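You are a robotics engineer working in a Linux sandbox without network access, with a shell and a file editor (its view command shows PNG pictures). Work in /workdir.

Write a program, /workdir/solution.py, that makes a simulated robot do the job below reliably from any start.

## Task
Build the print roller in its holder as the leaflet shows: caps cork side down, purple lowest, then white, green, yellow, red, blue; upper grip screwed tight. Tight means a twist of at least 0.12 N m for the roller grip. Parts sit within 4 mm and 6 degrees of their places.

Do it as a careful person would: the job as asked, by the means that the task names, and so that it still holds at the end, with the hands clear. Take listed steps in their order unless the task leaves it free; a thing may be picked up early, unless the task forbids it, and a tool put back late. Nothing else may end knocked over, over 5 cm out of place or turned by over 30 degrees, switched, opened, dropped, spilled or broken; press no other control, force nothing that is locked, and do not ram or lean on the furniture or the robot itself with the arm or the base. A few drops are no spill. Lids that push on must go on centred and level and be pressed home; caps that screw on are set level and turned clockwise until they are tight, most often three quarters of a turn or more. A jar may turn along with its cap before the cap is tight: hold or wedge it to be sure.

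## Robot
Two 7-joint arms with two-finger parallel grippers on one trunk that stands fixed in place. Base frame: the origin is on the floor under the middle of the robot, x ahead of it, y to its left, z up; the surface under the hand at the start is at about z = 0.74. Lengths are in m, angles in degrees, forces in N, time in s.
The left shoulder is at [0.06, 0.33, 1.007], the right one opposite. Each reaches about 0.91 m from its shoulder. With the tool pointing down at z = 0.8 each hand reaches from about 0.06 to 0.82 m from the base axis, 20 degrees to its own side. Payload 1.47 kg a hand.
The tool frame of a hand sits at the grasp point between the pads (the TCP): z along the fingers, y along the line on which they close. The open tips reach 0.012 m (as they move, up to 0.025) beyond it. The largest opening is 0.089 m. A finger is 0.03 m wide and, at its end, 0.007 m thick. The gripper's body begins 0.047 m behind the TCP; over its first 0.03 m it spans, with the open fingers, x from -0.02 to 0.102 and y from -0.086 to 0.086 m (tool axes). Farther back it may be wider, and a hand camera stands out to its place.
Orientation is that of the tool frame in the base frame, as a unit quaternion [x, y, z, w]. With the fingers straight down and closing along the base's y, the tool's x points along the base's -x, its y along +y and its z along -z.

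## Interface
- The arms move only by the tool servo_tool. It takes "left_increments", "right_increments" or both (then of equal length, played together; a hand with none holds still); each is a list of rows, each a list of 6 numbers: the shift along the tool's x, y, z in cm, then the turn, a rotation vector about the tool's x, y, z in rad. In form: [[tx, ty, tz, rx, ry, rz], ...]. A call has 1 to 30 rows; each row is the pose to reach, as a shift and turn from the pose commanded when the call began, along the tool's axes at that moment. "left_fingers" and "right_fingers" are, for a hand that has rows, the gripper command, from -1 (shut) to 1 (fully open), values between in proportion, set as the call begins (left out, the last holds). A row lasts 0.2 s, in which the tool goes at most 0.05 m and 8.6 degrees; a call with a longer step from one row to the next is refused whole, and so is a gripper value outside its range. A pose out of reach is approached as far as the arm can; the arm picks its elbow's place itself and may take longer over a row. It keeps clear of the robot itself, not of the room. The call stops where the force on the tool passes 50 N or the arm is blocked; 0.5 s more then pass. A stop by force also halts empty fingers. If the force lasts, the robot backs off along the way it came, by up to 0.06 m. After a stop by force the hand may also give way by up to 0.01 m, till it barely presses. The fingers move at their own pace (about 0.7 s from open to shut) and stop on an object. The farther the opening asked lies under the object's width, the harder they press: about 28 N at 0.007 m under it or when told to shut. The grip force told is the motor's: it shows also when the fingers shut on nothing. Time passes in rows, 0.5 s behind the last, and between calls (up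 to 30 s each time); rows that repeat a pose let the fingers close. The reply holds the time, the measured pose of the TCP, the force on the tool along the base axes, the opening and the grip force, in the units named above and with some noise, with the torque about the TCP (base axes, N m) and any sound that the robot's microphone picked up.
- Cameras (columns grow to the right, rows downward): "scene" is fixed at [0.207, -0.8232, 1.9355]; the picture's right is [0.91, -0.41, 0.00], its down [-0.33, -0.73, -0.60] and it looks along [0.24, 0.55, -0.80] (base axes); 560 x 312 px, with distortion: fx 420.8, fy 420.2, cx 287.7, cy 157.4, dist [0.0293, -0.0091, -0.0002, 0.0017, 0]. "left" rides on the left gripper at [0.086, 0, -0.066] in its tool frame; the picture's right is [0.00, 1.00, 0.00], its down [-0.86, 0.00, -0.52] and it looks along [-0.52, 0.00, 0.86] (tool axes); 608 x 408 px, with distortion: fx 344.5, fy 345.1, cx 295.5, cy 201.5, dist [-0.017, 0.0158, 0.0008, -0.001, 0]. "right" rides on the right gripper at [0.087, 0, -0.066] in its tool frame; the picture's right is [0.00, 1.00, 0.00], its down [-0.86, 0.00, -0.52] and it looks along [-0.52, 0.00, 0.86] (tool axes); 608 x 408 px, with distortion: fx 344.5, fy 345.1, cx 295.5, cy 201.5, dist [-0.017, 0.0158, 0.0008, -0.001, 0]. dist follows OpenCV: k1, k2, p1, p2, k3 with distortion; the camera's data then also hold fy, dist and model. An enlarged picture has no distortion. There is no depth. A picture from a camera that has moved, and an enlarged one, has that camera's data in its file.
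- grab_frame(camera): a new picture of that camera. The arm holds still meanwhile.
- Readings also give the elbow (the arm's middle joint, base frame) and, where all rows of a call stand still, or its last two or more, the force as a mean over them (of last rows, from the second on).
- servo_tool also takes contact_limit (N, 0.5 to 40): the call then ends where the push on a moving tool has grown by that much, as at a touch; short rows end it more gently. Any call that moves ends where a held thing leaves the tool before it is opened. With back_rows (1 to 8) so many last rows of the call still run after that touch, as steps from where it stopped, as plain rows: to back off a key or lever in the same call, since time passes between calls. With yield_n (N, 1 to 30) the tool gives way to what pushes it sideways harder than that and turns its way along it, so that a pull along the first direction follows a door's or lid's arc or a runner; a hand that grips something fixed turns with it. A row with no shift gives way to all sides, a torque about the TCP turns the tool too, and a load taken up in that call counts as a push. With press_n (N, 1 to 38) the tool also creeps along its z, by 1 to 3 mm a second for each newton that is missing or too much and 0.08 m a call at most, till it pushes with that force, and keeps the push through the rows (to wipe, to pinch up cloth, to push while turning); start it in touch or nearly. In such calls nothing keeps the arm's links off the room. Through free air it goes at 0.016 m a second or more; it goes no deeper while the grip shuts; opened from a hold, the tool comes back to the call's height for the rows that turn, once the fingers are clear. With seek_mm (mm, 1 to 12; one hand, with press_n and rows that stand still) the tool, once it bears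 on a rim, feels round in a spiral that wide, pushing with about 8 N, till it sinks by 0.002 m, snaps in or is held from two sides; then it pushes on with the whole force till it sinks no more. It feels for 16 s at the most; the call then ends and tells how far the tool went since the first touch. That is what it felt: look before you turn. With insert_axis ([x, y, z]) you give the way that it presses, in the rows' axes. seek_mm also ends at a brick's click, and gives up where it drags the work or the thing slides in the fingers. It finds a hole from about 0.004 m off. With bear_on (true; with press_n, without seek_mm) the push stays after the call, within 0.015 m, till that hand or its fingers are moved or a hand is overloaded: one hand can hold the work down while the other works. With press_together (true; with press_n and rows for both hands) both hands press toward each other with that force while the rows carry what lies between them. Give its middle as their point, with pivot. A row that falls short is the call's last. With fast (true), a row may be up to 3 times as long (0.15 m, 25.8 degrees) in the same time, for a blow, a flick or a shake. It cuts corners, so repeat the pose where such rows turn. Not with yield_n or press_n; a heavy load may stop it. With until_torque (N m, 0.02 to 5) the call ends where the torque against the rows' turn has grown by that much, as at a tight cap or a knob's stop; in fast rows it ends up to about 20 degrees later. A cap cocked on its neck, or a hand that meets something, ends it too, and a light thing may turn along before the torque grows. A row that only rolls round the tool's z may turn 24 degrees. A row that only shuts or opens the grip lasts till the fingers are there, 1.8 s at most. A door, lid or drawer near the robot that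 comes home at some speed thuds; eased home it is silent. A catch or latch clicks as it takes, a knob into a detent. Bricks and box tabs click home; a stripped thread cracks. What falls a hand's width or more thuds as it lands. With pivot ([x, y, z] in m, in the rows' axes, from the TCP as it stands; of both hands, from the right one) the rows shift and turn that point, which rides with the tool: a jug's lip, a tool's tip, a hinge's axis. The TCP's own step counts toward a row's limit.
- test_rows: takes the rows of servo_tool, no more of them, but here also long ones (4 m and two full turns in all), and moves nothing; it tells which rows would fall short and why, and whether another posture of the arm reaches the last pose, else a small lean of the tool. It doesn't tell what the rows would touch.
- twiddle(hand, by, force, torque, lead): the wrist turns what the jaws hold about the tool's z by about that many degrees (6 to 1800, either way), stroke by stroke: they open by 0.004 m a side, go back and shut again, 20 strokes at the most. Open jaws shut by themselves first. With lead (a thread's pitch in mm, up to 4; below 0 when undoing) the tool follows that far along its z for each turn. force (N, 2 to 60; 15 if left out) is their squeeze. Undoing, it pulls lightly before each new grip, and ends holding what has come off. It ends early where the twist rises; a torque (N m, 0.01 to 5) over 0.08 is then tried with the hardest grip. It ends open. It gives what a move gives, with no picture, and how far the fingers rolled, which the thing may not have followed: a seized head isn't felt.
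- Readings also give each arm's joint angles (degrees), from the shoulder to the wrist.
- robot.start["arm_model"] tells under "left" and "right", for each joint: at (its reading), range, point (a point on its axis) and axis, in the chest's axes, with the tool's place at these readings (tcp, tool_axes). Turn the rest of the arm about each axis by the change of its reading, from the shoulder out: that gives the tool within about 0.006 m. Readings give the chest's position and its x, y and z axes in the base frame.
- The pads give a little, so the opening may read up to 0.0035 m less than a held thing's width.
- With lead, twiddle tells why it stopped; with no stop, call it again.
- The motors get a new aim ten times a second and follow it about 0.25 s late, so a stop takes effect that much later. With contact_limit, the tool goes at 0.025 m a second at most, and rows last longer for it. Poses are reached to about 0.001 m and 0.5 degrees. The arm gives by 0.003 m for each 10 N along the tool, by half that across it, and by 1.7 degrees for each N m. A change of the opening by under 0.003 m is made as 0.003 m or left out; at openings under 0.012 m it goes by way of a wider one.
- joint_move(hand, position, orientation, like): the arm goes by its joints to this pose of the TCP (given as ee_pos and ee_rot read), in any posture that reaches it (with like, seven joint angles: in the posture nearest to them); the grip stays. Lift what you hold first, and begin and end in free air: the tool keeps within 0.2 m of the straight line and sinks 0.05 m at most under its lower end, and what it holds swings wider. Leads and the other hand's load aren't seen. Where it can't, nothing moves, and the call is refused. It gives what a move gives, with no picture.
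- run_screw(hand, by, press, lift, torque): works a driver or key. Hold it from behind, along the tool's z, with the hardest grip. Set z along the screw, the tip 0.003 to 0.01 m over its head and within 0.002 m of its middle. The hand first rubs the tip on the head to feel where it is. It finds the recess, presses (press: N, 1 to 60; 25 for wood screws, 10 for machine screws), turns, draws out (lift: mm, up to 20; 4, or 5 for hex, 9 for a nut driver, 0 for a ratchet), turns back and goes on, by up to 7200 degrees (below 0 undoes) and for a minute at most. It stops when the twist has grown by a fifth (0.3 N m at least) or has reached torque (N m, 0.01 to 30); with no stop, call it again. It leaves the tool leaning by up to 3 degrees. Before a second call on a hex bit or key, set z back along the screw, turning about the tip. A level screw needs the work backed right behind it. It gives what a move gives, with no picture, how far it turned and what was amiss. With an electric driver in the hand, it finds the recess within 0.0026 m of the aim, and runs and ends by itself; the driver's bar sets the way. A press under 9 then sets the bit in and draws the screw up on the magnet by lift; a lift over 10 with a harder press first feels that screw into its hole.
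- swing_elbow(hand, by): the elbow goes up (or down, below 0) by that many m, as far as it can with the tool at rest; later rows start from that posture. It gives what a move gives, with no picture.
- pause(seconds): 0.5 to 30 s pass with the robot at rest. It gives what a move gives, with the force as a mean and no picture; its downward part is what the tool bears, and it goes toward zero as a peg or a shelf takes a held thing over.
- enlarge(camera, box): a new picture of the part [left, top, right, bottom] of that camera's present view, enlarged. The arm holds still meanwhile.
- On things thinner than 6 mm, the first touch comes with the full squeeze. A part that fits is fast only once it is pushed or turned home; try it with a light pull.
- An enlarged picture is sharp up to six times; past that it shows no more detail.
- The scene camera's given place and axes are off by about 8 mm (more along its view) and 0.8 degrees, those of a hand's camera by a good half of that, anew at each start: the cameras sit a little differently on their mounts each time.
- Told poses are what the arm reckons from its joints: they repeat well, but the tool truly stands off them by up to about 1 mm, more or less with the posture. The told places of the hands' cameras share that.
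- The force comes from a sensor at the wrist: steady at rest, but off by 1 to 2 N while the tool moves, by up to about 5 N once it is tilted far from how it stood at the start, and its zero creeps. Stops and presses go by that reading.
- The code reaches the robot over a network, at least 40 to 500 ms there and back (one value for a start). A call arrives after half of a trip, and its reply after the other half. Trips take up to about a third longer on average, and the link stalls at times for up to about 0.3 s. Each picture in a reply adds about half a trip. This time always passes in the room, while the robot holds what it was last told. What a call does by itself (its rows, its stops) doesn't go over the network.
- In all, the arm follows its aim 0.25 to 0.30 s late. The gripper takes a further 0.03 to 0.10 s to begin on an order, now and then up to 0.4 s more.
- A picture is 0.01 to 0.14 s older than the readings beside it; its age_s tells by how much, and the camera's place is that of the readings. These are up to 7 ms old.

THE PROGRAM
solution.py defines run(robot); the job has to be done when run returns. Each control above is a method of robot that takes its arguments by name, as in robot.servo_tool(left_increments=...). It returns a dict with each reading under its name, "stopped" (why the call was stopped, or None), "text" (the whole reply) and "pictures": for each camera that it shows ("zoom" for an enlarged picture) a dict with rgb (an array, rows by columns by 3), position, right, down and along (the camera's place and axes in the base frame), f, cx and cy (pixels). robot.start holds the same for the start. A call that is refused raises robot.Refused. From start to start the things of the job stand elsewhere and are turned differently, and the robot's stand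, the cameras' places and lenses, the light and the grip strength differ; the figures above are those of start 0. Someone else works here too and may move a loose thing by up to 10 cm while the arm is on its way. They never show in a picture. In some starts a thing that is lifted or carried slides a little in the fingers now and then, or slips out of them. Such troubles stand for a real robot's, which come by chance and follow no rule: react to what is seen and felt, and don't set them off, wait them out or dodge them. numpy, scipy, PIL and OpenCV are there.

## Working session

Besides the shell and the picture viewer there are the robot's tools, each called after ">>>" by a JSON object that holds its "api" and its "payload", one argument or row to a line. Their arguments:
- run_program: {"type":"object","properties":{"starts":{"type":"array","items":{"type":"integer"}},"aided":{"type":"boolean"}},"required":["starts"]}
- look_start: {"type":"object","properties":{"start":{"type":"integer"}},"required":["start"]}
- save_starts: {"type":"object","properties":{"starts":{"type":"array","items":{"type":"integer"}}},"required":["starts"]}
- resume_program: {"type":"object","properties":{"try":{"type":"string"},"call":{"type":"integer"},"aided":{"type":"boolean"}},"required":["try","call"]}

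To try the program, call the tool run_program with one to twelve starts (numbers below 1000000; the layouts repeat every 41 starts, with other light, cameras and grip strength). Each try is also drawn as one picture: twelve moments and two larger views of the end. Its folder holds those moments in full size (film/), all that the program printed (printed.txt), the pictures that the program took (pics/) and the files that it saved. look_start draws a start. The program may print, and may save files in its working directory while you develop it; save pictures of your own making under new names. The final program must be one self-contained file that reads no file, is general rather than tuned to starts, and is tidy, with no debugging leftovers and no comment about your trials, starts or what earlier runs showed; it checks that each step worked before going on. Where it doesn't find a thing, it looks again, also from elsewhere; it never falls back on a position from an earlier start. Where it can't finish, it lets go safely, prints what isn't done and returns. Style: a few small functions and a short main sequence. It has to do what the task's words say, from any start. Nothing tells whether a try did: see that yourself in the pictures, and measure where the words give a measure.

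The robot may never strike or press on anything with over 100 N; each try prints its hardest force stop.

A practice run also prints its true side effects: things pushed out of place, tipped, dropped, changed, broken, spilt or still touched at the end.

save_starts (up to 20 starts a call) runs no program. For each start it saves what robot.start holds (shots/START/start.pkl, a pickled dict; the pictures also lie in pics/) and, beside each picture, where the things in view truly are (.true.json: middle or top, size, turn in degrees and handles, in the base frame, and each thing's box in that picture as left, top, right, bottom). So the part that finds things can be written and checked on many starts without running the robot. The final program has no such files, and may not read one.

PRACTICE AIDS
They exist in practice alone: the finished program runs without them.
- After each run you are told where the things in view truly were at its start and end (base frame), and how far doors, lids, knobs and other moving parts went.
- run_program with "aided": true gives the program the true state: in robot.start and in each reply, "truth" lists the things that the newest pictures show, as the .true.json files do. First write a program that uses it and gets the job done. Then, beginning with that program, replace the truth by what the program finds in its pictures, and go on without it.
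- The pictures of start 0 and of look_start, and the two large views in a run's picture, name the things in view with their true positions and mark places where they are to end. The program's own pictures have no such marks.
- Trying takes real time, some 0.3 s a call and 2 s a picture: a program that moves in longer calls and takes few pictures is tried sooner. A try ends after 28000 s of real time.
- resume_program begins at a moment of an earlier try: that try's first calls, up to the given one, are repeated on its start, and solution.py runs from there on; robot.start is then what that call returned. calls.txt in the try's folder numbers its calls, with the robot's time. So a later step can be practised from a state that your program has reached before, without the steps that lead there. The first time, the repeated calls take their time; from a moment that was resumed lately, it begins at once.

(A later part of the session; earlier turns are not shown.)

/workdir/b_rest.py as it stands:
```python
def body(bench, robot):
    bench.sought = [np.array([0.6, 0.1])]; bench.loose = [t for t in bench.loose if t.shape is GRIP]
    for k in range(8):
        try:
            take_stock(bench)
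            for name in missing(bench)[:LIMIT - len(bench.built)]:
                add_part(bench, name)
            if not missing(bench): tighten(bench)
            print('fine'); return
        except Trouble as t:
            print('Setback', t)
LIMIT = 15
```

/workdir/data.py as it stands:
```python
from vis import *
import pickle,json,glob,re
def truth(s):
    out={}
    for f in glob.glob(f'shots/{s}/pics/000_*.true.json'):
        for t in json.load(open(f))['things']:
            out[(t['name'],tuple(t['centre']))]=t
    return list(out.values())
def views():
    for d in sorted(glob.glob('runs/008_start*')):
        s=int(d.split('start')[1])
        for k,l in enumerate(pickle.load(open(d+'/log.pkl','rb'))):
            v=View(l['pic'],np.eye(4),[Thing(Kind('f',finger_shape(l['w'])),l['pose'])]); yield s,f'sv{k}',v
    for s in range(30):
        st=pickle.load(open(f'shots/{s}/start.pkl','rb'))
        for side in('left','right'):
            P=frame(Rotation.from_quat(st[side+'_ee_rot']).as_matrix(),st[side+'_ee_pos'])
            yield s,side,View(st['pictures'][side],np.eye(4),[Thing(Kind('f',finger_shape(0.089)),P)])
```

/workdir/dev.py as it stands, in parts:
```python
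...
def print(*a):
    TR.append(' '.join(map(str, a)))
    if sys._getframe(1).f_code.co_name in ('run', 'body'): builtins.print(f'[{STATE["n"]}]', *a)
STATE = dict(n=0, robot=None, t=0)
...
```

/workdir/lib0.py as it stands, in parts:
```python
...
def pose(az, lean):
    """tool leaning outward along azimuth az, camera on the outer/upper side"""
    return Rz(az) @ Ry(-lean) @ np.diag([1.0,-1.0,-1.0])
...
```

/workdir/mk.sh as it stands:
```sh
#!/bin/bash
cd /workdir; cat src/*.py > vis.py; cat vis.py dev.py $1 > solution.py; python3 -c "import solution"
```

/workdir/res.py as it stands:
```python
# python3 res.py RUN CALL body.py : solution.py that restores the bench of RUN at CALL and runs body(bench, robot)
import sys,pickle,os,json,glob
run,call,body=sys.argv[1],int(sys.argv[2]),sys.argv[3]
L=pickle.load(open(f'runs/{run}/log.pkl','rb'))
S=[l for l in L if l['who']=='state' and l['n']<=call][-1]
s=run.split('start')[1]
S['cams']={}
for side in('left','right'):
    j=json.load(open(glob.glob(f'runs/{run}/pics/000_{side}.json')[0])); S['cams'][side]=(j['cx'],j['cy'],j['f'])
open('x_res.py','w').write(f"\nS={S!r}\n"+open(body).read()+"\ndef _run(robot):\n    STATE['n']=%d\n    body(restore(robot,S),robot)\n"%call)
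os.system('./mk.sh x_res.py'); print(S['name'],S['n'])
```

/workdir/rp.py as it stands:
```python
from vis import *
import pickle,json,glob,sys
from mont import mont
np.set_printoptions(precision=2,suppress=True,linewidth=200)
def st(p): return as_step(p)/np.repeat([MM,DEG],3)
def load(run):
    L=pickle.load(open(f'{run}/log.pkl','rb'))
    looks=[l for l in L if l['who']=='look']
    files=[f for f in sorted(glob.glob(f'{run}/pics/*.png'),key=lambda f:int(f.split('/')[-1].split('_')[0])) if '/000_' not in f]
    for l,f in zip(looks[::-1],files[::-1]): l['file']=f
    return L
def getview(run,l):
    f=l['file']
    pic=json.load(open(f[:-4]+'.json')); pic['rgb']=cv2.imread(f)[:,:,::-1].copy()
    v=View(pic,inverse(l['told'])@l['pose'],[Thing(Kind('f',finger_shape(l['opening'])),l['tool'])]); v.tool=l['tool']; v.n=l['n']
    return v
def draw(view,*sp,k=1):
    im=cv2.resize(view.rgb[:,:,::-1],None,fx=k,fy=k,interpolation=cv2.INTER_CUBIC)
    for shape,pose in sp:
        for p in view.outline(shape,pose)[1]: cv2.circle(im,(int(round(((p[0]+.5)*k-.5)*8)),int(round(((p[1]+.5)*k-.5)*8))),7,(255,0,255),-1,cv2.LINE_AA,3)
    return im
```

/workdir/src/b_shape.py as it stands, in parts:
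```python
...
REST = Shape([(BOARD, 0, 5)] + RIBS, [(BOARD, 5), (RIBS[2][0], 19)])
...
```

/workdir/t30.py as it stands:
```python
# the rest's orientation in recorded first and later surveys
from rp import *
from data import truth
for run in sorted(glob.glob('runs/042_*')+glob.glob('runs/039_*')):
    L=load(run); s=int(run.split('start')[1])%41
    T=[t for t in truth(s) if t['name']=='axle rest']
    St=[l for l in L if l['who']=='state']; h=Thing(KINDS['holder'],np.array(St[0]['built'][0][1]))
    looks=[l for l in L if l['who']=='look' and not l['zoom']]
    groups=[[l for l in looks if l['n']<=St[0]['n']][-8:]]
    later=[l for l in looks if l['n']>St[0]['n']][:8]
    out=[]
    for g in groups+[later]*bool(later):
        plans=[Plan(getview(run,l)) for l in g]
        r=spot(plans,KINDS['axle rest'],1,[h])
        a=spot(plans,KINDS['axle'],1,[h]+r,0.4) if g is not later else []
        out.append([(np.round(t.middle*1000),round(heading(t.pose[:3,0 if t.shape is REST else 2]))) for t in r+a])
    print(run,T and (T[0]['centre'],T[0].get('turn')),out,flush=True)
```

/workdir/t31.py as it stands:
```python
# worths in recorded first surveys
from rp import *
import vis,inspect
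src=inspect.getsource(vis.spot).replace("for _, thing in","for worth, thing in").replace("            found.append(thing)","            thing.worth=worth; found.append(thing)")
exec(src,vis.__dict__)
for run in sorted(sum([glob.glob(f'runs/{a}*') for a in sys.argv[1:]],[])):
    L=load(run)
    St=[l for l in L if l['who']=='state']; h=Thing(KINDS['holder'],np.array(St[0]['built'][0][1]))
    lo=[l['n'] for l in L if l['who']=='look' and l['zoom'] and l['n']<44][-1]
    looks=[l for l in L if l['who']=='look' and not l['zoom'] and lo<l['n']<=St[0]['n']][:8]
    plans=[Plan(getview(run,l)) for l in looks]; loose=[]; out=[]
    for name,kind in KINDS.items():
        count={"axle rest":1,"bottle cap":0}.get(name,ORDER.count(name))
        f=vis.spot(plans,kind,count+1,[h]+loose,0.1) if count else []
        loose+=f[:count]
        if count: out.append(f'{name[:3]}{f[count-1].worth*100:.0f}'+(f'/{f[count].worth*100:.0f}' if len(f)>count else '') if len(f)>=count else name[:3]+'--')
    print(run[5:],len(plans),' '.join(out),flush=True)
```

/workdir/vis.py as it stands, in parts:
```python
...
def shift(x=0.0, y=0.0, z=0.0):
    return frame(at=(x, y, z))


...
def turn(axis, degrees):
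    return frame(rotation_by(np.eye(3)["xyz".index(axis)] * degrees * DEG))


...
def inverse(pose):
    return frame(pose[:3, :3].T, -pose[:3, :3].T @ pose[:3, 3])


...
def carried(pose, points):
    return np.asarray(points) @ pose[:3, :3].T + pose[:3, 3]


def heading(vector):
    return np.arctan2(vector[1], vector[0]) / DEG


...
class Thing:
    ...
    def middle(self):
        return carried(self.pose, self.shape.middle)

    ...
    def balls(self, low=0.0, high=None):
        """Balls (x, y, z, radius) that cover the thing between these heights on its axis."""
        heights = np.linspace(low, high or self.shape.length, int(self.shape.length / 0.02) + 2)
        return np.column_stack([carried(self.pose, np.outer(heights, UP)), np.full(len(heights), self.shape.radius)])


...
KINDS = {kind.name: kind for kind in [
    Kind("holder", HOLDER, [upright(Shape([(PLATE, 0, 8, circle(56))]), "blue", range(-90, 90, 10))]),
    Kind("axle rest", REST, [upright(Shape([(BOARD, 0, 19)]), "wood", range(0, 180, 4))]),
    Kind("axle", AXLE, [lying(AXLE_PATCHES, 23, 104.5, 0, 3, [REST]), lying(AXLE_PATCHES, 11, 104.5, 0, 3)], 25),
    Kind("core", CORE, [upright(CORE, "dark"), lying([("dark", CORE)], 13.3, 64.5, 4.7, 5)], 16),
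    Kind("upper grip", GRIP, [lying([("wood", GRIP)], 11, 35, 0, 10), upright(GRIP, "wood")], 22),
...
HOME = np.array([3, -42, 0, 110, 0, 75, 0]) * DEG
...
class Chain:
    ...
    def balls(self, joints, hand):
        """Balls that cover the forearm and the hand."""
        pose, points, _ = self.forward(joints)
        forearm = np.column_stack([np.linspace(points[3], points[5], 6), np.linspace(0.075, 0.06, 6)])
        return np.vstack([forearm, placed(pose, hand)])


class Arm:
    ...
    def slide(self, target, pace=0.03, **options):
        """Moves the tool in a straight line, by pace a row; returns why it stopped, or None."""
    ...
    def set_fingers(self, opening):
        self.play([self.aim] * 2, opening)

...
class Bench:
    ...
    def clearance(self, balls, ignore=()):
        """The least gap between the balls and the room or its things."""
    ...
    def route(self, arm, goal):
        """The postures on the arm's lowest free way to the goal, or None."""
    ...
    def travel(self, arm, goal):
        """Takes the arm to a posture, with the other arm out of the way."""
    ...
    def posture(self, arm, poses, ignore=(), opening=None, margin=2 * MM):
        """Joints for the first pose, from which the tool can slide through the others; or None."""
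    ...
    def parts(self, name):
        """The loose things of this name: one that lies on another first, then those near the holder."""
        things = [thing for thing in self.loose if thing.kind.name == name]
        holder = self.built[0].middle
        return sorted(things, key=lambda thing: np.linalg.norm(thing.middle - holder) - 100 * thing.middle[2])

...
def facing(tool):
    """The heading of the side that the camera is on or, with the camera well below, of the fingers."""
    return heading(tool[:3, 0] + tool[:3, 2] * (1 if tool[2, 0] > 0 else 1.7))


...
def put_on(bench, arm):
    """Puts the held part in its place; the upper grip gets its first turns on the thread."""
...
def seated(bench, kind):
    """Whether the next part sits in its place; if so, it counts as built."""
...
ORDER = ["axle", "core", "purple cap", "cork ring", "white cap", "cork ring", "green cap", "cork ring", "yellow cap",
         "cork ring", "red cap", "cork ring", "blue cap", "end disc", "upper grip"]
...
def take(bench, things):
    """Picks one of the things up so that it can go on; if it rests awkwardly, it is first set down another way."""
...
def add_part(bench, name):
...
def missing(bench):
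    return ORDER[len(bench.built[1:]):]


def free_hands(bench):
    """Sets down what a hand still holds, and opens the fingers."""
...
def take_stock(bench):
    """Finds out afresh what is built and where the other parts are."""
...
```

View /workdir/v/a.png

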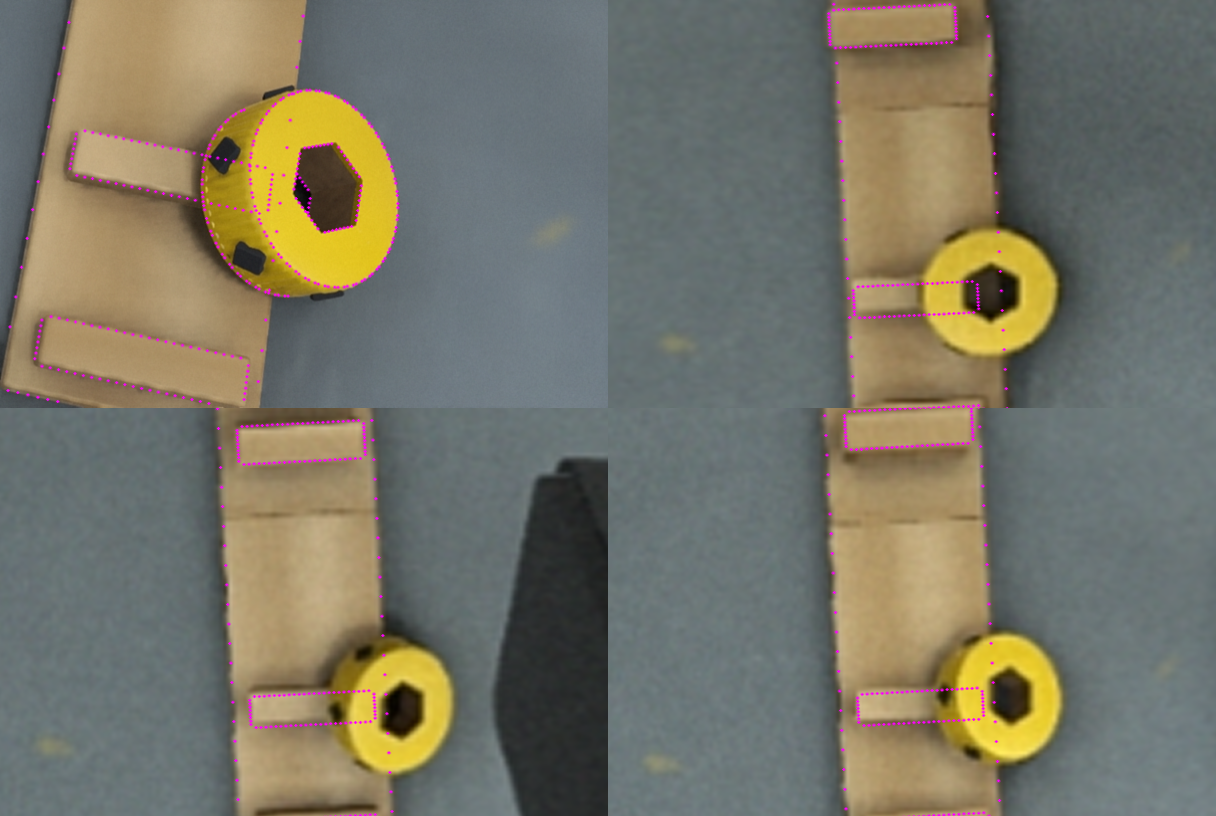

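```bash
cd /workdir && grep -n "==\|Setback" runs/042_start53/trace.txt | head -20; python3 res.py 042_start53 239 b_rest.py; python3 t30.py 2>&1 | head -24
```

```text
4:== axle at call 64
18:== core at call 86
33:== purple cap at call 109
46:== cork ring at call 131
59:== white cap at call 150
72:== cork ring at call 173
85:== green cap at call 191
98:== cork ring at call 211
111:== yellow cap at call 229
117:Setback: the left arm was stopped on its way: stopped in row 17 (left hand): the held thing left the tool; the commanded pose is now the measured one.
124:== yellow cap at call 267
129:Setback: the hands have no way to the yellow cap.
136:== yellow cap at call 296
141:Setback: the hands have no way to the yellow cap.
148:== yellow cap at call 325
153:Setback: the hands have no way to the yellow cap.
160:== yellow cap at call 354
165:Setback: the hands have no way to the yellow cap.
172:== yellow cap at call 383
177:Setback: the hands have no way to the yellow cap.
yellow cap 229
runs/039_start0 ([0.669, 0.171, 0.749], None) [[(array([668., 170., 749.]), 7), (array([687., 174., 763.]), 8)], [(array([667., 170., 749.]), 8)]]
runs/039_start1 ([0.601, 0.207, 0.749], None) [[(array([600., 206., 750.]), 4), (array([621., 208., 763.]), 4)]]
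runs/039_start2 [] [[(array([676., 257., 749.]), 19), (array([697., 267., 763.]), 19)]]
runs/039_start29 ([0.605, 0.216, 0.749], None) [[(array([604., 217., 749.]), 4), (array([624., 219., 763.]), 4)]]
runs/039_start3 ([0.545, 0.139, 0.749], None) [[(array([544., 139., 749.]), 11), (array([565., 143., 763.]), 11)]]
runs/039_start4 ([0.667, 0.164, 0.749], None) [[(array([663., 155., 750.]), 0), (array([688., 161., 763.]), 1)]]
runs/039_start5 ([0.591, 0.195, 0.749], None) [[(array([588., 196., 749.]), -5), (array([609., 194., 763.]), -5)]]
runs/039_start6 ([0.599, 0.213, 0.749], None) [[(array([598., 212., 749.]), 6), (array([618., 217., 763.]), 6)]]
runs/042_start48 ([0.613, 0.089, 0.749], None) [[(array([613.,  89., 749.]), -19), (array([632.,  84., 763.]), -19)]]
runs/042_start49 ([0.616, 0.305, 0.749], None) [[(array([613., 307., 750.]), -1), (array([634., 306., 763.]), -1)]]
runs/042_start50 [] [[(array([577., 144., 750.]), 11), (array([598., 150., 763.]), 11)]]
runs/042_start51 ([0.604, 0.205, 0.749], None) [[(array([604., 205., 749.]), 0), (array([625., 205., 763.]), 0)], [(array([603., 206., 749.]), 0)]]
runs/042_start52 [] [[(array([498., 192., 749.]), 36), (array([514., 205., 763.]), 36)]]
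runs/042_start53 ([0.601, 0.225, 0.749], None) [[(array([600., 225., 750.]), 3), (array([619., 226., 763.]), 3)], [(array([600., 225., 749.]), 3)]]
runs/042_start54 ([0.601, 0.101, 0.749], None) [[(array([599., 101., 750.]), -5), (array([620., 101., 763.]), -5)]]
runs/042_start55 ([0.602, 0.041, 0.749], None) [[(array([601.,  41., 750.]), 5), (array([622.,  42., 763.]), 5)]]
runs/042_start56 ([0.597, 0.217, 0.749], None) [[(array([596., 217., 749.]), 0), (array([616., 220., 763.]), 0)]]
runs/042_start67 ([0.608, 0.229, 0.749], None) [[(array([607., 229., 749.]), 18), (array([626., 235., 763.]), 18)], [(array([608., 229., 749.]), 18)]]
runs/042_start68 ([0.494, 0.159, 0.749], None) [[(array([493., 159., 749.]), -17)]]
runs/042_start69 ([0.675, 0.293, 0.749], None) [[(array([672., 293., 749.]), -16), (array([692., 288., 763.]), -16)]]
```

>>> {"api": "resume_program", "payload": {
  "try": "042_start53",
  "call": 239
}}

```text
start 53: the program ran to its end; ended at 717 s after 154 calls; force stops 0; side effects: none; picture: runs/043_start53/film.png
truly, at the start (base frame, m): roller axle middle [0.62, 0.226, 0.763], turned -177.0 degrees; roller core middle [0.725, -0.004, 0.804], turned 74.0 degrees; violet print cap middle [0.567, -0.091, 0.746], turned -12.0 degrees; cork ring middle [0.526, -0.21, 0.744], turned -36.0 degrees; white print cap middle [0.504, 0.295, 0.746], turned 78.0 degrees; cork ring middle [0.411, 0.053, 0.744], turned 63.0 degrees; green print cap middle [0.655, -0.087, 0.746], turned 78.0 degrees; cork ring middle [0.629, -0.337, 0.744], turned -26.0 degrees; yellow print cap middle [0.429, 0.255, 0.746], turned 1.0 degrees; cork ring middle [0.738, 0.387, 0.744], turned -114.0 degrees; red print cap middle [0.483, 0.019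, 0.746], turned -24.0 degrees; cork ring middle [0.741, -0.357, 0.744], turned 114.0 degrees; blue print cap middle [0.679, 0.076, 0.746], turned -67.0 degrees; end disc middle [0.726, 0.142, 0.744], turned 81.0 degrees; roller grip middle [0.543, -0.368, 0.751], turned -101.0 degrees; axle rest middle [0.601, 0.225, 0.749], turned -87.0 degrees
truly, at the end (base frame, m): roller axle middle [0.589, 0.055, 0.853], turned -30.0 degrees; roller core middle [0.59, 0.055, 0.882], turned 89.0 degrees; violet print cap middle [0.589, 0.055, 0.832], turned -31.0 degrees; white print cap middle [0.589, 0.055, 0.852], turned 29.0 degrees; green print cap middle [0.589, 0.055, 0.871], turned 87.0 degrees; cork ring middle [0.589, 0.055, 0.901], turned 29.0 degrees; yellow print cap middle [0.589, 0.055, 0.891], turned 89.0 degrees; cork ring middle [0.589, 0.055, 0.881], turned -133.0 degrees; red print cap middle [0.59, 0.055, 0.911], turned -31.0 degrees; blue print cap middle [0.589, 0.055, 0.931], turned 29.0 degrees; end disc middle [0.59, 0.055, 0.941], turned 88.0 degrees; roller grip middle [0.543, -0.368, 0.751], turned -101.0 degrees; axle rest middle [0.601, 0.225, 0.749], turned -87.0 degrees
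[392] fine
```

```bash
cd /workdir; head -32 runs/043_start53/trace.txt; head -6 runs/042_start68/trace.txt | cut -c1-400; python3 t31.py 042_start68 042_start5 039_start4
```

```text
   fit rise_of #245 share 0.98 [-0.4  0.2 -0.1 -0.   0.   0.1]
   fit rise_of #245 share 0.36 [-1.9 -0.5 -3.5  0.  -0.5 -1.5]
rise_of [243-245] t=460 cpu=0.2 ('yellow cap', None)
   fit examine #267 share 0.96 [ 0.5 -0.1 -0.2  0.2  0.  -0.8]
Bench.examine [264-267] t=505 cpu=2.7 ('yellow cap', np.True_, array([563.4, 146.6, 745.7]), 0)
Bench.survey [245-267] t=505 cpu=24.4 axle r(0.601,0.226|0.749) upper (0.544,-0.370|0.751) yellow(0.563,0.147|0.746) red ca(0.483,0.019|0.746) blue c(0.680,0.075|0.746) cork r(0.741,-0.358|0.744) cork r(0.628,-0.338|0.744) end di(0.726,0.142|0.744) foot [ 790. -620.] [800. 270.] wall 0.618
== yellow cap at call 267
plan_pick [267-267] t=505 cpu=0.3 ('yellow cap', ('left', 'az -105 lean 40', array([  -4.2,   29.9,    8.6,  106.4,   41. ,   60.5, -127.4])))
   fit pick #272 share 0.83 [ 0.1  0.2  0.3  0.  -0.  -0.5]
pick [267-276] t=526 cpu=0.4 (array([564. , 146.6, 746. ]), 'opening 41.5')
   fit see_held #280 share 0.95 [ 1.1 -0.1 -0.2  0.1 -0.8 -0.2]
   fit see_held #280 share 0.96 [ 1.1 -0.1 -0.2  0.1 -0.8 -0.2]
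   fit see_held #280 share 0.95 [ 1.1 -0.1 -0.2  0.1 -0.8 -0.2]
   fit see_base #280 share 0.87 [ 0.7 -0.3  0.  -0.   0.1 -0.7]
line_up [276-286] t=538 cpu=0.4 (0, 'az -31 lean 41', array([ 22.4,   2.8,   5.9, 128.7,  13.7,   8.2, -16. ]), array([-0.4, -0. ,  0.5, -0.2, -0.2, -0.2]), 'z 988.2')
lower [286-288] t=544 cpu=0.0 (True, array([0.1, 0.5, 0.2]), 'z 915.2', 'lag -0.1')
   fit rise_of #292 share 0.32 [-0.4 -0.  -0.1  0.   0.  -0.4]
   fit rise_of #292 share 0.95 [ 0.3 -0.6 -0.6  0.   0.9  0.1]
rise_of [290-292] t=550 cpu=0.2 ('yellow cap', np.float64(-0.6))
== cork ring at call 292
plan_pick [292-292] t=550 cpu=0.1 ('cork ring', ('right', 'az -0 lean 40', array([ -2.3,  19.2,   0.7, 142.5,  -2.4, -21.7,   0.8])))
   fit pick #296 share 0.93 [-0.1  0.   0.2  0.  -0.   0.1]
pick [292-300] t=564 cpu=0.2 (array([ 628.8, -336.3,  744.2]), 'opening 30.7')
   fit see_held #302 share 0.97 [-0.2  0.5 -1.4  0.4  0.   1.3]
   fit see_held #302 share 0.97 [-0.2  0.5 -1.4  0.4  0.   1.3]
   fit see_held #302 share 0.97 [-0.2  0.5 -1.4  0.4  0.   1.3]
   fit see_base #302 share 0.90 [-0.  -0.3 -0.  -0.   0.2  1.2]
line_up [300-306] t=572 cpu=0.3 (0, 'az 43 lean 40', array([ 27.4,  13.1,   9.2, 114.7,   9.7,  12.8, -16.8]), array([-0.1, -0.5,  0.2, -0.1,  0.1,  0.2]), 'z 990.0')
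lower [306-308] t=578 cpu=0.0 (True, array([0.7, 0. , 0.3]), 'z 928.4', 'lag 0.0')
   fit rise_of #312 share 0.80 [-0.6  1.1 -0.  -0.3  0.   0.9]
   fit rise_of #312 share 0.98 [ 0.2 -0.1  0.4 -0.1 -0.2  0.3]
rise_of [310-312] t=584 cpu=0.2 ('cork ring', np.float64(0.4))
calibrate [6-24] t=39 cpu=2.2 (array([-4.2, -1.4, -1.7, -0.1,  0.1,  0.4]), array([ 0.4, -0.7, -0.1, -0.1,  0. ,  0. ]), array([589.3,   4.4, 739.5,   0. ,   0. ,  -0. ]))
calibrate [24-43] t=67 cpu=2.1 (array([-3.2,  0.3, -0.9,  0.2, -0.5, -0.5]), array([ 0.2, -0.3, -0.4, -0.1, -0. ,  0. ]), array([588.7,   5.1, 739.9,   0. ,   0. ,   0.1]))
   fit examine #63 share 0.81 [ 0.5  0.1  0.1  0.1  0.  -0. ]
Bench.examine [61-63] t=123 cpu=1.7 ('axle', np.True_, array([512.6, 154.5, 763.1]), 90)
Bench.survey [43-63] t=123 cpu=53.2 axle r(0.496,0.158|0.750) core(0.699,-0.066|0.804) upper (0.502,-0.083|0.751) purple(0.608,-0.408|0.746) white (0.672,0.222|0.746) green (0.527,-0.159|0.746) yellow(0.836,0.351|0.746) red ca(0.504,0.026|0.746) blue c(0.637,-0.219|0.746) cork r(0.704,0.338|0.744) cork r(0.566,0.335|0.744) cork r(0.554,-0.289|0.744) cork r(0.709,0.102|0.744) cork r(0.611,-0.341|0.
== axle at call 63
039_start4 6 axl54/10 axl59/14 cor86/41 upp79/26 pur82/14 whi77/11 gre87 yel94/17 red83/19 blu96 cor82/21 end70/12
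042_start50 8 axl53/14 axl57/15 cor80/21 upp78/18 pur86/15 whi66/15 gre83 yel83/19 red80 blu82 cor69/23 end69/18
042_start51 8 axl55/11 axl66/15 cor72/35 upp95/20 pur86/15 whi77/12 gre85 yel77/19 red81/17 blu86 cor70/26 end73/16
042_start52 8 axl56/12 axl54 cor73/15 upp63/23 pur87/14 whi69 gre86 yel63/16 red72/14 blu83 cor80/25 end63/16
042_start53 8 axl62/14 axl71 cor68/30 upp79/20 pur88/11 whi92 gre87 yel84/14 red88/17 blu86 cor84/23 end71/15
042_start54 8 axl63/13 axl61 cor79/39 upp68/14 pur84/15 whi85/11 gre83 yel82/21 red90 blu83 cor77/21 end76/14
042_start55 8 axl56 axl68/18 cor71/37 upp82/26 pur84 whi81/12 gre90 yel69 red85 blu86 cor80/22 end69/26
042_start56 8 axl57/11 axl65/20 cor76/33 upp87/22 pur94/13 whi90 gre92 yel66/17 red75/16 blu87 cor78/26 end72/16
042_start68 8 axl51/11 axl35 cor71/41 upp79/21 pur83 whi87/11 gre86 yel66/15 red86/16 blu88 cor77/22 end69/16
```

```bash
cd /workdir && cat x_drop.py; echo ------; cat x_fault.py; echo ------; cat dry.sh; ls runs | tail -40
```

```text
def body(robot):
    import random
    bench = Bench(robot)
    take_stock(bench)
    rnd = random.Random(int(bench.loose[3].middle[0] * 1e5))
    for name in ORDER[:2]:
        add_part(bench, name)
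    todo = [t for t in bench.loose if t.shape in (CAP, RING, DISC)]
    rnd.shuffle(todo)
    names = {'purple cap': 'violet print cap'}
    for thing in todo:
        try:
            LOG.append(dict(who='state', n=STATE['n'], name=thing.kind.name, built=[(t.kind.name, t.pose.tolist()) for t in bench.built], loose=[(t.kind.name, t.pose.tolist()) for t in bench.loose],
                    foot=bench.foot.tolist(), wall=float(bench.wall), mounts=[(a.mount.tolist(), a.mount_error.tolist()) for a in bench.arms]))
            arm = take(bench, [thing])
            robot.grab_frame(camera='scene'); before = STATE['truth']
            stops = [arm.joints] + bench.route(arm, plan_entry(bench, arm, thing.kind, arm.in_hand))
            poses = []
            for a, b in zip(stops, stops[1:]):
                pa, pb = arm.chain.forward(a)[0], arm.chain.forward(b)[0]
                n = int(max(np.linalg.norm((pa - pb)[:3, 3]) / 0.03, abs(a - b).sum() / (10 * DEG), np.linalg.norm(as_step(inverse(pa) @ pb)[3:]) / (6 * DEG))) + 2
                poses += [arm.chain.forward(q)[0] for q in np.linspace(a, b, n)[1:]]
            k = rnd.randrange(len(poses))
            arm.play(poses[:k]); z = arm.pose[2, 3]
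            arm.held = None
            arm.play(poses[k:], thing.kind.width + 4 * MM)
            bench.travel(arm, HOME)
            robot.pause(seconds=2)
            robot.grab_frame(camera='scene'); after = STATE['truth']
            new = [t for t in after if not any(t['name'] == u['name'] and np.allclose(t['centre'], u['centre'], atol=0.003) for u in before)]
            print(STATE['n'], thing.kind.name, f'{k}/{len(poses)} z {z:.2f} at', np.round(poses[k][:2, 3] * 1000), [(t['name'], t['centre'], t.get('tilt')) for t in new])
            for t in new:
                if t['centre'][2] > 0.7 and t['name'] != 'roller axle' and t['name'] != 'roller core':
                    bench.loose.append(Thing(KINDS['bottle cap'], shift(*t['centre']) @ shift(z=-0.004)))
        except (Trouble, robot.Refused) as e:
            print('trouble', e); free_hands(bench)
_run = body
------

FAULTS = ['axle', 'core', 'upper grip/lying', 'upper grip/upright']
_check = check_hold
def check_hold(arm):
    name = arm.held.kind.name
    if name == 'upper grip': name += '/upright' if arm.in_hand[2, 2] < -0.98 else '/lying'
    if name in FAULTS and holds(arm):
        FAULTS.remove(name); print('FAULT', name)
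        arm.set_fingers(arm.opening + 0.012); arm.set_fingers(0.0)
    _check(arm)
------
#!/bin/bash
cd /workdir; export OMP_NUM_THREADS=1
python3 dry.py $(seq 0 2 29) > v/p1.txt 2>&1 & python3 dry.py $(seq 1 2 29) > v/p2.txt 2>&1; wait; sort -n v/p1.txt v/p2.txt
030_start17
030_start21
030_start26
030_start27
030_start28
031_start27
031_start28
032_start26
032_start27
032_start28
032_start29
033_start26
034_start26
035_start26
036_start26
037_start26
038_start27
039_start0
039_start1
039_start2
039_start29
039_start3
039_start4
039_start5
039_start6
040_start27
041_start26
042_start48
042_start49
042_start50
042_start51
042_start52
042_start53
042_start54
042_start55
042_start56
042_start67
042_start68
042_start69
043_start53
```

```bash
cd /workdir && cat > x_rest.py <<'E'

def body(robot):
    import random
    bench = Bench(robot)
    take_stock(bench)
    rnd = random.Random(int(bench.loose[3].middle[0] * 1e5))
    for name in ORDER[:2]:
        add_part(bench, name)
    for trial in range(9):
        name = missing(bench)[0]
        try:
            arm = take(bench, bench.parts(name))
            rest = [t for t in bench.loose if t.shape is REST][0]
            for k in range(60):
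                on_rest = trial % 3 < 2
                p = carried(rest.pose, [rnd.uniform(-.085, .085), rnd.uniform(-.035, .035), 0.07]) if on_rest else carried(bench.built[0].pose, [rnd.uniform(-.06, .06), rnd.uniform(-.075, .075), 0.09])
                tool = shift(*p) @ turn('z', heading(p - arm.chain.shoulder) + rnd.uniform(-50, 50) - facing(inverse(arm.in_hand))) @ inverse(arm.in_hand)
                j = bench.posture(arm, [tool, shift(z=0.05) @ tool], opening=arm.opening + 0.01, margin=0.012)
                if j is not None and bench.clearance(Thing(arm.held.kind, tool @ arm.in_hand).balls()) > 0.006 and bench.route(arm, j): break
            else:
                builtins.print(name, 'no drop place'); put_on(bench, arm); seated(bench, KINDS[name]); continue
            bench.travel(arm, j)
            arm.set_fingers(arm.opening + 0.008); arm.held = None
            arm.slide(shift(z=0.05) @ arm.aim)
            print('DROP', name, 'rest' if on_rest else 'holder', p * 1000)
        except (Trouble, robot.Refused) as e:
            print('trouble', e)
        n0, notes = STATE['n'], []
        for k in range(3):
            try:
                take_stock(bench)
                t = bench.parts(name)[:1]
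                notes.append([(np.round(t.middle * 1000).astype(int).tolist(), int(np.degrees(np.arccos(min(1, t.pose[2, 2]))))) for t in t])
                add_part(bench, name); notes.append('OK'); break
            except (Trouble, robot.Refused) as e:
                notes.append(str(e))
        else:
            free_hands(bench)
            ORDER.insert(len(ORDER) - 1, ORDER.pop(len(bench.built) - 1))
        print(n0, name, 'rest' if on_rest else 'holder', notes)
    for arm in bench.arms: bench.travel(arm, HOME)
_run = body
E
./mk.sh x_rest.py
```

```text
(no output)
```

>>> {"api": "run_program", "payload": {
  "starts": [1,5,12,26]
}}

```text
start 1: the program ran to its end; ended at 2075 s after 836 calls; force stops 0; side effects: none; picture: runs/044_start1/film.png
truly, at the start (base frame, m): roller axle middle [0.621, 0.208, 0.763], turned -176.0 degrees; roller core middle [0.508, -0.223, 0.804], turned 17.0 degrees; violet print cap middle [0.489, -0.372, 0.746], turned 13.0 degrees; cork ring middle [0.708, 0.017, 0.744], turned 104.0 degrees; white print cap middle [0.565, 0.29, 0.746], turned -165.0 degrees; cork ring middle [0.754, 0.389, 0.744], turned 171.0 degrees; green print cap middle [0.734, -0.197, 0.746], turned -101.0 degrees; cork ring middle [0.743, -0.114, 0.744], turned 143.0 degrees; yellow print cap middle [0.498, 0.127, 0.746], turned 134.0 degrees; cork ring middle [0.737, 0.283, 0.744], turned 42.0 degrees; red print cap middle [0.691, 0.099, 0.746], turned -165.0 degrees; cork ring middle [0.61, -0.092, 0.744], turned 49.0 degrees; blue print cap middle [0.523, -0.043, 0.746], turned -113.0 degrees; end disc middle [0.646, 0.393, 0.744], turned 13.0 degrees; roller grip middle [0.647, -0.169, 0.751], turned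 -27.0 degrees; axle rest middle [0.601, 0.207, 0.749], turned -86.0 degrees
truly, at the end (base frame, m): roller axle middle [0.589, 0.055, 0.853], turned -29.0 degrees; roller core middle [0.589, 0.056, 0.882], turned 89.0 degrees; violet print cap middle [0.589, 0.055, 0.832], turned -91.0 degrees; cork ring middle [0.567, 0.202, 0.756], turned 114.0 degrees; white print cap middle [0.589, 0.055, 0.852], turned -151.0 degrees; cork ring middle [0.588, 0.055, 0.882], turned 108.0 degrees; green print cap middle [0.589, 0.055, 0.872], turned -152.0 degrees; cork ring middle [0.658, 0.169, 0.756], turned -178.0 degrees; yellow print cap middle [0.589, 0.056, 0.892], turned 148.0 degrees; cork ring middle [0.589, 0.055, 0.862], turned 25.0 degrees; red print cap middle [0.691, 0.099, 0.746], turned -165.0 degrees; cork ring middle [0.589, 0.055, 0.842], turned 77.0 degrees; blue print cap middle [0.523, -0.043, 0.746], turned -113.0 degrees; end disc middle [0.646, 0.393, 0.744], turned 13.0 degrees; roller grip middle [0.647, -0.169, 0.751], turned -27.0 degrees; axle rest middle [0.601, 0.207, 0.749], turned -86.0 degrees
[113] DROP purple cap rest [537.4 202.4 809.8]
[163] 113 purple cap rest [[([522, 246, 747], 8)], 'OK']
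[176] DROP cork ring rest [567.1 202.3 809.9]
[286] 176 cork ring rest [[([611, -92, 744], 0)], 'OK']
[300] DROP white cap holder [530.5  86.8 829.6]
[389] 300 white cap holder [[([522, 85, 746], 0)], 'OK']
[402] DROP cork ring rest [644.6 181.  810. ]
[503] 402 cork ring rest [[([738, 282, 744], 0)], 'OK']
[516] DROP green cap rest [582.7 226.5 809.9]
[610] 516 green cap rest [[([587, 239, 752], 17)], 'OK']
[624] DROP cork ring holder [635.1 112.2 829.5]
[716] 624 cork ring holder [[([654, 118, 744], 0)], 'OK']
[730] DROP yellow cap rest [524.8 231.9 809.8]
[830] 730 yellow cap rest [[([514, 275, 746], 0)], 'OK']
[830] Traceback (most recent call last):
  File "solution.py", line 1544, in run
    try: _run(Spy(robot))
         ~~~~^^^^^^^^^^^^
  File "solution.py", line 1558, in body
    arm = take(bench, bench.parts(name))
  File "solution.py", line 1362, in take
    kind = things[0].kind
           ~~~~~~^^^
IndexError: list index out of range

start 5: the program ran to its end; ended at 1782 s after 845 calls; force stops 0; side effects: none; picture: runs/044_start5/film.png
truly, at the start (base frame, m): roller axle middle [0.61, 0.193, 0.763], turned 175.0 degrees; roller core middle [0.75, 0.054, 0.804], turned 167.0 degrees; violet print cap middle [0.657, -0.274, 0.746], turned -55.0 degrees; cork ring middle [0.747, -0.334, 0.744], turned 52.0 degrees; white print cap middle [0.717, 0.127, 0.746], turned -87.0 degrees; cork ring middle [0.857, 0.31, 0.744], turned 73.0 degrees; green print cap middle [0.497, -0.066, 0.746], turned -74.0 degrees; cork ring middle [0.639, -0.363, 0.744], turned 105.0 degrees; yellow print cap middle [0.459, 0.102, 0.746], turned 104.0 degrees; cork ring middle [0.46, 0.199, 0.744], turned 33.0 degrees; red print cap middle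 [0.466, 0.317, 0.746], turned -94.0 degrees; cork ring middle [0.571, -0.079, 0.744], turned -21.0 degrees; blue print cap middle [0.739, -0.021, 0.746], turned -49.0 degrees; end disc middle [0.684, 0.459, 0.744], turned -92.0 degrees; roller grip middle [0.536, -0.17, 0.751], turned 174.0 degrees; axle rest middle [0.591, 0.195, 0.749], turned -95.0 degrees
truly, at the end (base frame, m): roller axle middle [0.589, 0.055, 0.853], turned -30.0 degrees; roller core middle [0.589, 0.055, 0.882], turned -151.0 degrees; violet print cap middle [0.655, 0.238, 0.761], turned -79.0 degrees; cork ring middle [0.588, 0.055, 0.889], turned 28.0 degrees; white print cap middle [0.588, 0.055, 0.84], turned -150.0 degrees; cork ring middle [0.588, 0.055, 0.87], turned 89.0 degrees; green print cap middle [0.588, 0.055, 0.86], turned -151.0 degrees; cork ring middle [0.639, -0.363, 0.744], turned 105.0 degrees; yellow print cap middle [0.588, 0.055, 0.879], turned -151.0 degrees; red print cap middle [0.588, 0.055, 0.899], turned -90.0 degrees; blue print cap middle [0.739, -0.021, 0.746], turned -49.0 degrees; end disc middle [0.684, 0.459, 0.744], turned -92.0 degrees; roller grip middle [0.536, -0.17, 0.751], turned 174.0 degrees
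[119] DROP purple cap rest [647.1 199.3 810. ]
[248] 119 purple cap rest [[([720, 200, 746], 179)], 'the hands have no way to the purple cap', [([642, 301, 766], 90)], 'the purple cap is not in the fingers', [([658, 229, 760], 90)], 'the hands have no way to the purple cap']
[262] DROP cork ring rest [659.  210.8 810.1]
[326] 262 cork ring rest [[([735, 161, 744], 0)], 'OK']
[340] DROP white cap holder [532.1 105.1 830. ]
[391] 340 white cap holder [[([532, 102, 750], 11)], 'OK']
[402] DROP cork ring rest [528.2 209.  809.7]
[467] 402 cork ring rest [[([530, 210, 756], 19)], 'OK']
[480] DROP green cap rest [620.1 207.1 810. ]
[531] 480 green cap rest [[([620, 206, 750], 0)], 'OK']
[549] DROP cork ring holder [530.3 122.8 829.9]
[608] 549 cork ring holder [[([532, 122, 744], 0)], 'OK']
[622] DROP yellow cap rest [637.8 176.1 810.1]
[682] 622 yellow cap rest [[([633, 173, 759], 27)], 'OK']
[695] DROP cork ring rest [553.8 207.7 810. ]
[774] 695 cork ring rest [[([548, 208, 755], 16)], 'OK']
[786] DROP red cap holder [539.8 120.7 829.9]
[836] 786 red cap holder [[([504, 117, 745], 0)], 'OK']

start 12: the program ran to its end; ended at 2714 s after 1060 calls; force stops 0; side effects: none; picture: runs/044_start12/film.png
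truly, at the start (base frame, m): roller axle middle [0.62, 0.226, 0.763], turned -177.0 degrees; roller core middle [0.725, -0.004, 0.804], turned 74.0 degrees; violet print cap middle [0.567, -0.091, 0.746], turned -12.0 degrees; cork ring middle [0.526, -0.21, 0.744], turned -36.0 degrees; white print cap middle [0.504, 0.295, 0.746], turned 78.0 degrees; cork ring middle [0.411, 0.053, 0.744], turned 63.0 degrees; green print cap middle [0.655, -0.087, 0.746], turned 78.0 degrees; cork ring middle [0.629, -0.337, 0.744], turned -26.0 degrees; yellow print cap middle [0.429, 0.255, 0.746], turned 1.0 degrees; cork ring middle [0.738, 0.387, 0.744], turned -114.0 degrees; red print cap middle [0.483, 0.019, 0.746], turned -24.0 degrees; cork ring middle [0.741, -0.357, 0.744], turned 114.0 degrees; blue print cap middle [0.679, 0.076, 0.746], turned -67.0 degrees; end disc middle [0.726, 0.142, 0.744], turned 81.0 degrees; roller grip middle [0.543, -0.368, 0.751], turned -101.0 degrees; axle rest middle [0.601, 0.225, 0.749], turned -87.0 degrees
truly, at the end (base frame, m): roller axle middle [0.589, 0.055, 0.853], turned -30.0 degrees; roller core middle [0.589, 0.055, 0.882], turned 82.0 degrees; violet print cap middle [0.589, 0.056, 0.832], turned -38.0 degrees; cork ring middle [0.589, 0.056, 0.862], turned -53.0 degrees; white print cap middle [0.59, 0.056, 0.852], turned 22.0 degrees; cork ring middle [0.589, 0.055, 0.842], turned -23.0 degrees; green print cap middle [0.589, 0.056, 0.872], turned -98.0 degrees; cork ring middle [0.589, 0.056, 0.889], turned 53.0 degrees; yellow print cap middle [0.532, 0.554, 0.761], turned -77.0 degrees; cork ring middle [0.589, 0.055, 0.881], turned 12.0 degrees; red print cap middle [0.589, 0.055, 0.899], turned 22.0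 degrees; cork ring middle [0.741, -0.357, 0.744], turned 114.0 degrees; blue print cap middle [0.679, 0.076, 0.746], turned -67.0 degrees; end disc middle [0.726, 0.142, 0.744], turned 81.0 degrees; roller grip middle [0.543, -0.368, 0.751], turned -101.0 degrees
[121] DROP purple cap rest [625.8 213.3 810. ]
[168] 121 purple cap rest [[([625, 213, 749], 0)], 'OK']
[182] DROP cork ring rest [610.2 249.7 810. ]
[244] 182 cork ring rest [[([607, 251, 749], 22)], 'OK']
[255] DROP white cap holder [557.1 103.2 829.4]
[303] 255 white cap holder [[([562, 104, 754], 1)], 'OK']
[316] DROP cork ring rest [562.2 216.2 809.9]
[419] 316 cork ring rest [[([559, 216, 754], 16)], 'OK']
[432] DROP green cap rest [655.5 252.4 809.9]
[551] 432 green cap rest [[([648, 358, 746], 179)], 'OK']
[565] DROP cork ring holder [547.8   1.7 829.5]
[623] 565 cork ring holder [[([518, -25, 745], 0)], 'OK']
[635] DROP yellow cap rest [647.9 230.5 810.1]
[763] 635 yellow cap rest [[([606, 228, 752], 179)], 'the yellow cap is not in the fingers', [([531, 553, 762], 86)], 'the hands have no way to the yellow cap', [([531, 553, 760], 90)], 'the hands have no way to the yellow cap']
[776] DROP cork ring rest [565.4 190.3 809.9]
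[839] 776 cork ring rest [[([564, 187, 744], 0)], 'OK']
[851] DROP red cap holder [559.1 127.1 829.4]
[1048] 851 red cap holder [[([560, 159, 760], 90)], 'no red cap lies ready in sight', [([580, 360, 746], 179)], 'OK']

start 26: the program ran to its end; ended at 3303 s after 1265 calls; force stops 0; side effects: none; picture: runs/044_start26/film.png
truly, at the start (base frame, m): roller axle middle [0.627, 0.235, 0.763], turned -162.0 degrees; roller core middle [0.642, -0.386, 0.804], turned 28.0 degrees; violet print cap middle [0.706, -0.215, 0.746], turned -175.0 degrees; cork ring middle [0.551, -0.066, 0.744], turned 163.0 degrees; white print cap middle [0.389, 0.269, 0.746], turned 72.0 degrees; cork ring middle [0.749, 0.404, 0.744], turned -45.0 degrees; green print cap middle [0.55, -0.14, 0.746], turned 158.0 degrees; cork ring middle [0.622, -0.153, 0.744], turned -157.0 degrees; yellow print cap middle [0.68, 0.047, 0.746], turned 45.0 degrees; cork ring middle [0.749, 0.02, 0.744], turned 133.0 degrees; red print cap middle [0.832, 0.43, 0.746], turned 87.0 degrees; cork ring middle [0.492, 0.101, 0.744], turned 118.0 degrees; blue print cap middle [0.595, -0.309, 0.746], turned 38.0 degrees; end disc middle [0.738, 0.147, 0.744], turned 127.0 degrees; roller grip middle [0.658, -0.046, 0.751], turned 20.0 degrees; axle rest middle [0.608, 0.229, 0.749], turned -72.0 degrees
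truly, at the end (base frame, m): roller axle middle [0.589, 0.055, 0.853], turned -30.0 degrees; roller core middle [0.589, 0.055, 0.882], turned 36.0 degrees; violet print cap middle [0.589, 0.055, 0.832], turned -83.0 degrees; cork ring middle [0.604, 0.227, 0.75], turned -166.0 degrees; white print cap middle [0.589, 0.055, 0.852], turned 35.0 degrees; cork ring middle [0.657, 0.214, 0.753], turned -17.0 degrees; green print cap middle [0.589, 0.055, 0.871], turned -145.0 degrees; cork ring middle [0.589, 0.055, 0.881], turned -137.0 degrees; yellow print cap middle [0.588, 0.055, 0.891], turned 156.0 degrees; cork ring middle [0.589, 0.055, 0.862], turned 143.0 degrees; red print cap middle [0.589, 0.054, 0.903], turned 36.0 degrees; cork ring middle [0.588, 0.055, 0.842], turned 1.0 degrees; blue print cap middle [0.595, -0.309, 0.746], turned 38.0 degrees; end disc middle [0.738, 0.146, 0.744], turned 127.0 degrees; roller grip middle [0.658, -0.046, 0.751], turned 20.0 degrees
[118] DROP purple cap rest [681.4 221.7 810.1]
[232] 118 purple cap rest [[([733, 180, 751], 166)], 'OK']
[242] DROP cork ring rest [533.8 221.8 809.7]
[330] 242 cork ring rest [[([532, 223, 753], 26)], 'OK']
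[341] DROP white cap holder [536.1  85.  830. ]
[395] 341 white cap holder [[([529, 90, 750], 11)], 'OK']
[408] DROP cork ring rest [602.7 227.5 810. ]
[506] 408 cork ring rest [[([748, 23, 744], 0)], 'OK']
[519] DROP green cap rest [637.2 264.7 810. ]
[605] 519 green cap rest [[([591, 382, 746], 0)], 'OK']
[618] DROP cork ring holder [530.9 106.9 830. ]
[709] 618 cork ring holder [[([528, 111, 745], 0)], 'OK']
[724] DROP yellow cap rest [554.3 184.7 809.8]
[817] 724 yellow cap rest [[([550, 183, 754], 24)], 'OK']
[830] DROP cork ring rest [655.  210.4 810. ]
[1035] 830 cork ring rest [[], 'no cork ring lies ready in sight', [], 'no cork ring lies ready in sight', [], 'no cork ring lies ready in sight']
[1047] DROP red cap holder [582.5 121.6 830. ]
[1253] 1047 red cap holder [[([565, 232, 756], 167)], 'OK']
```

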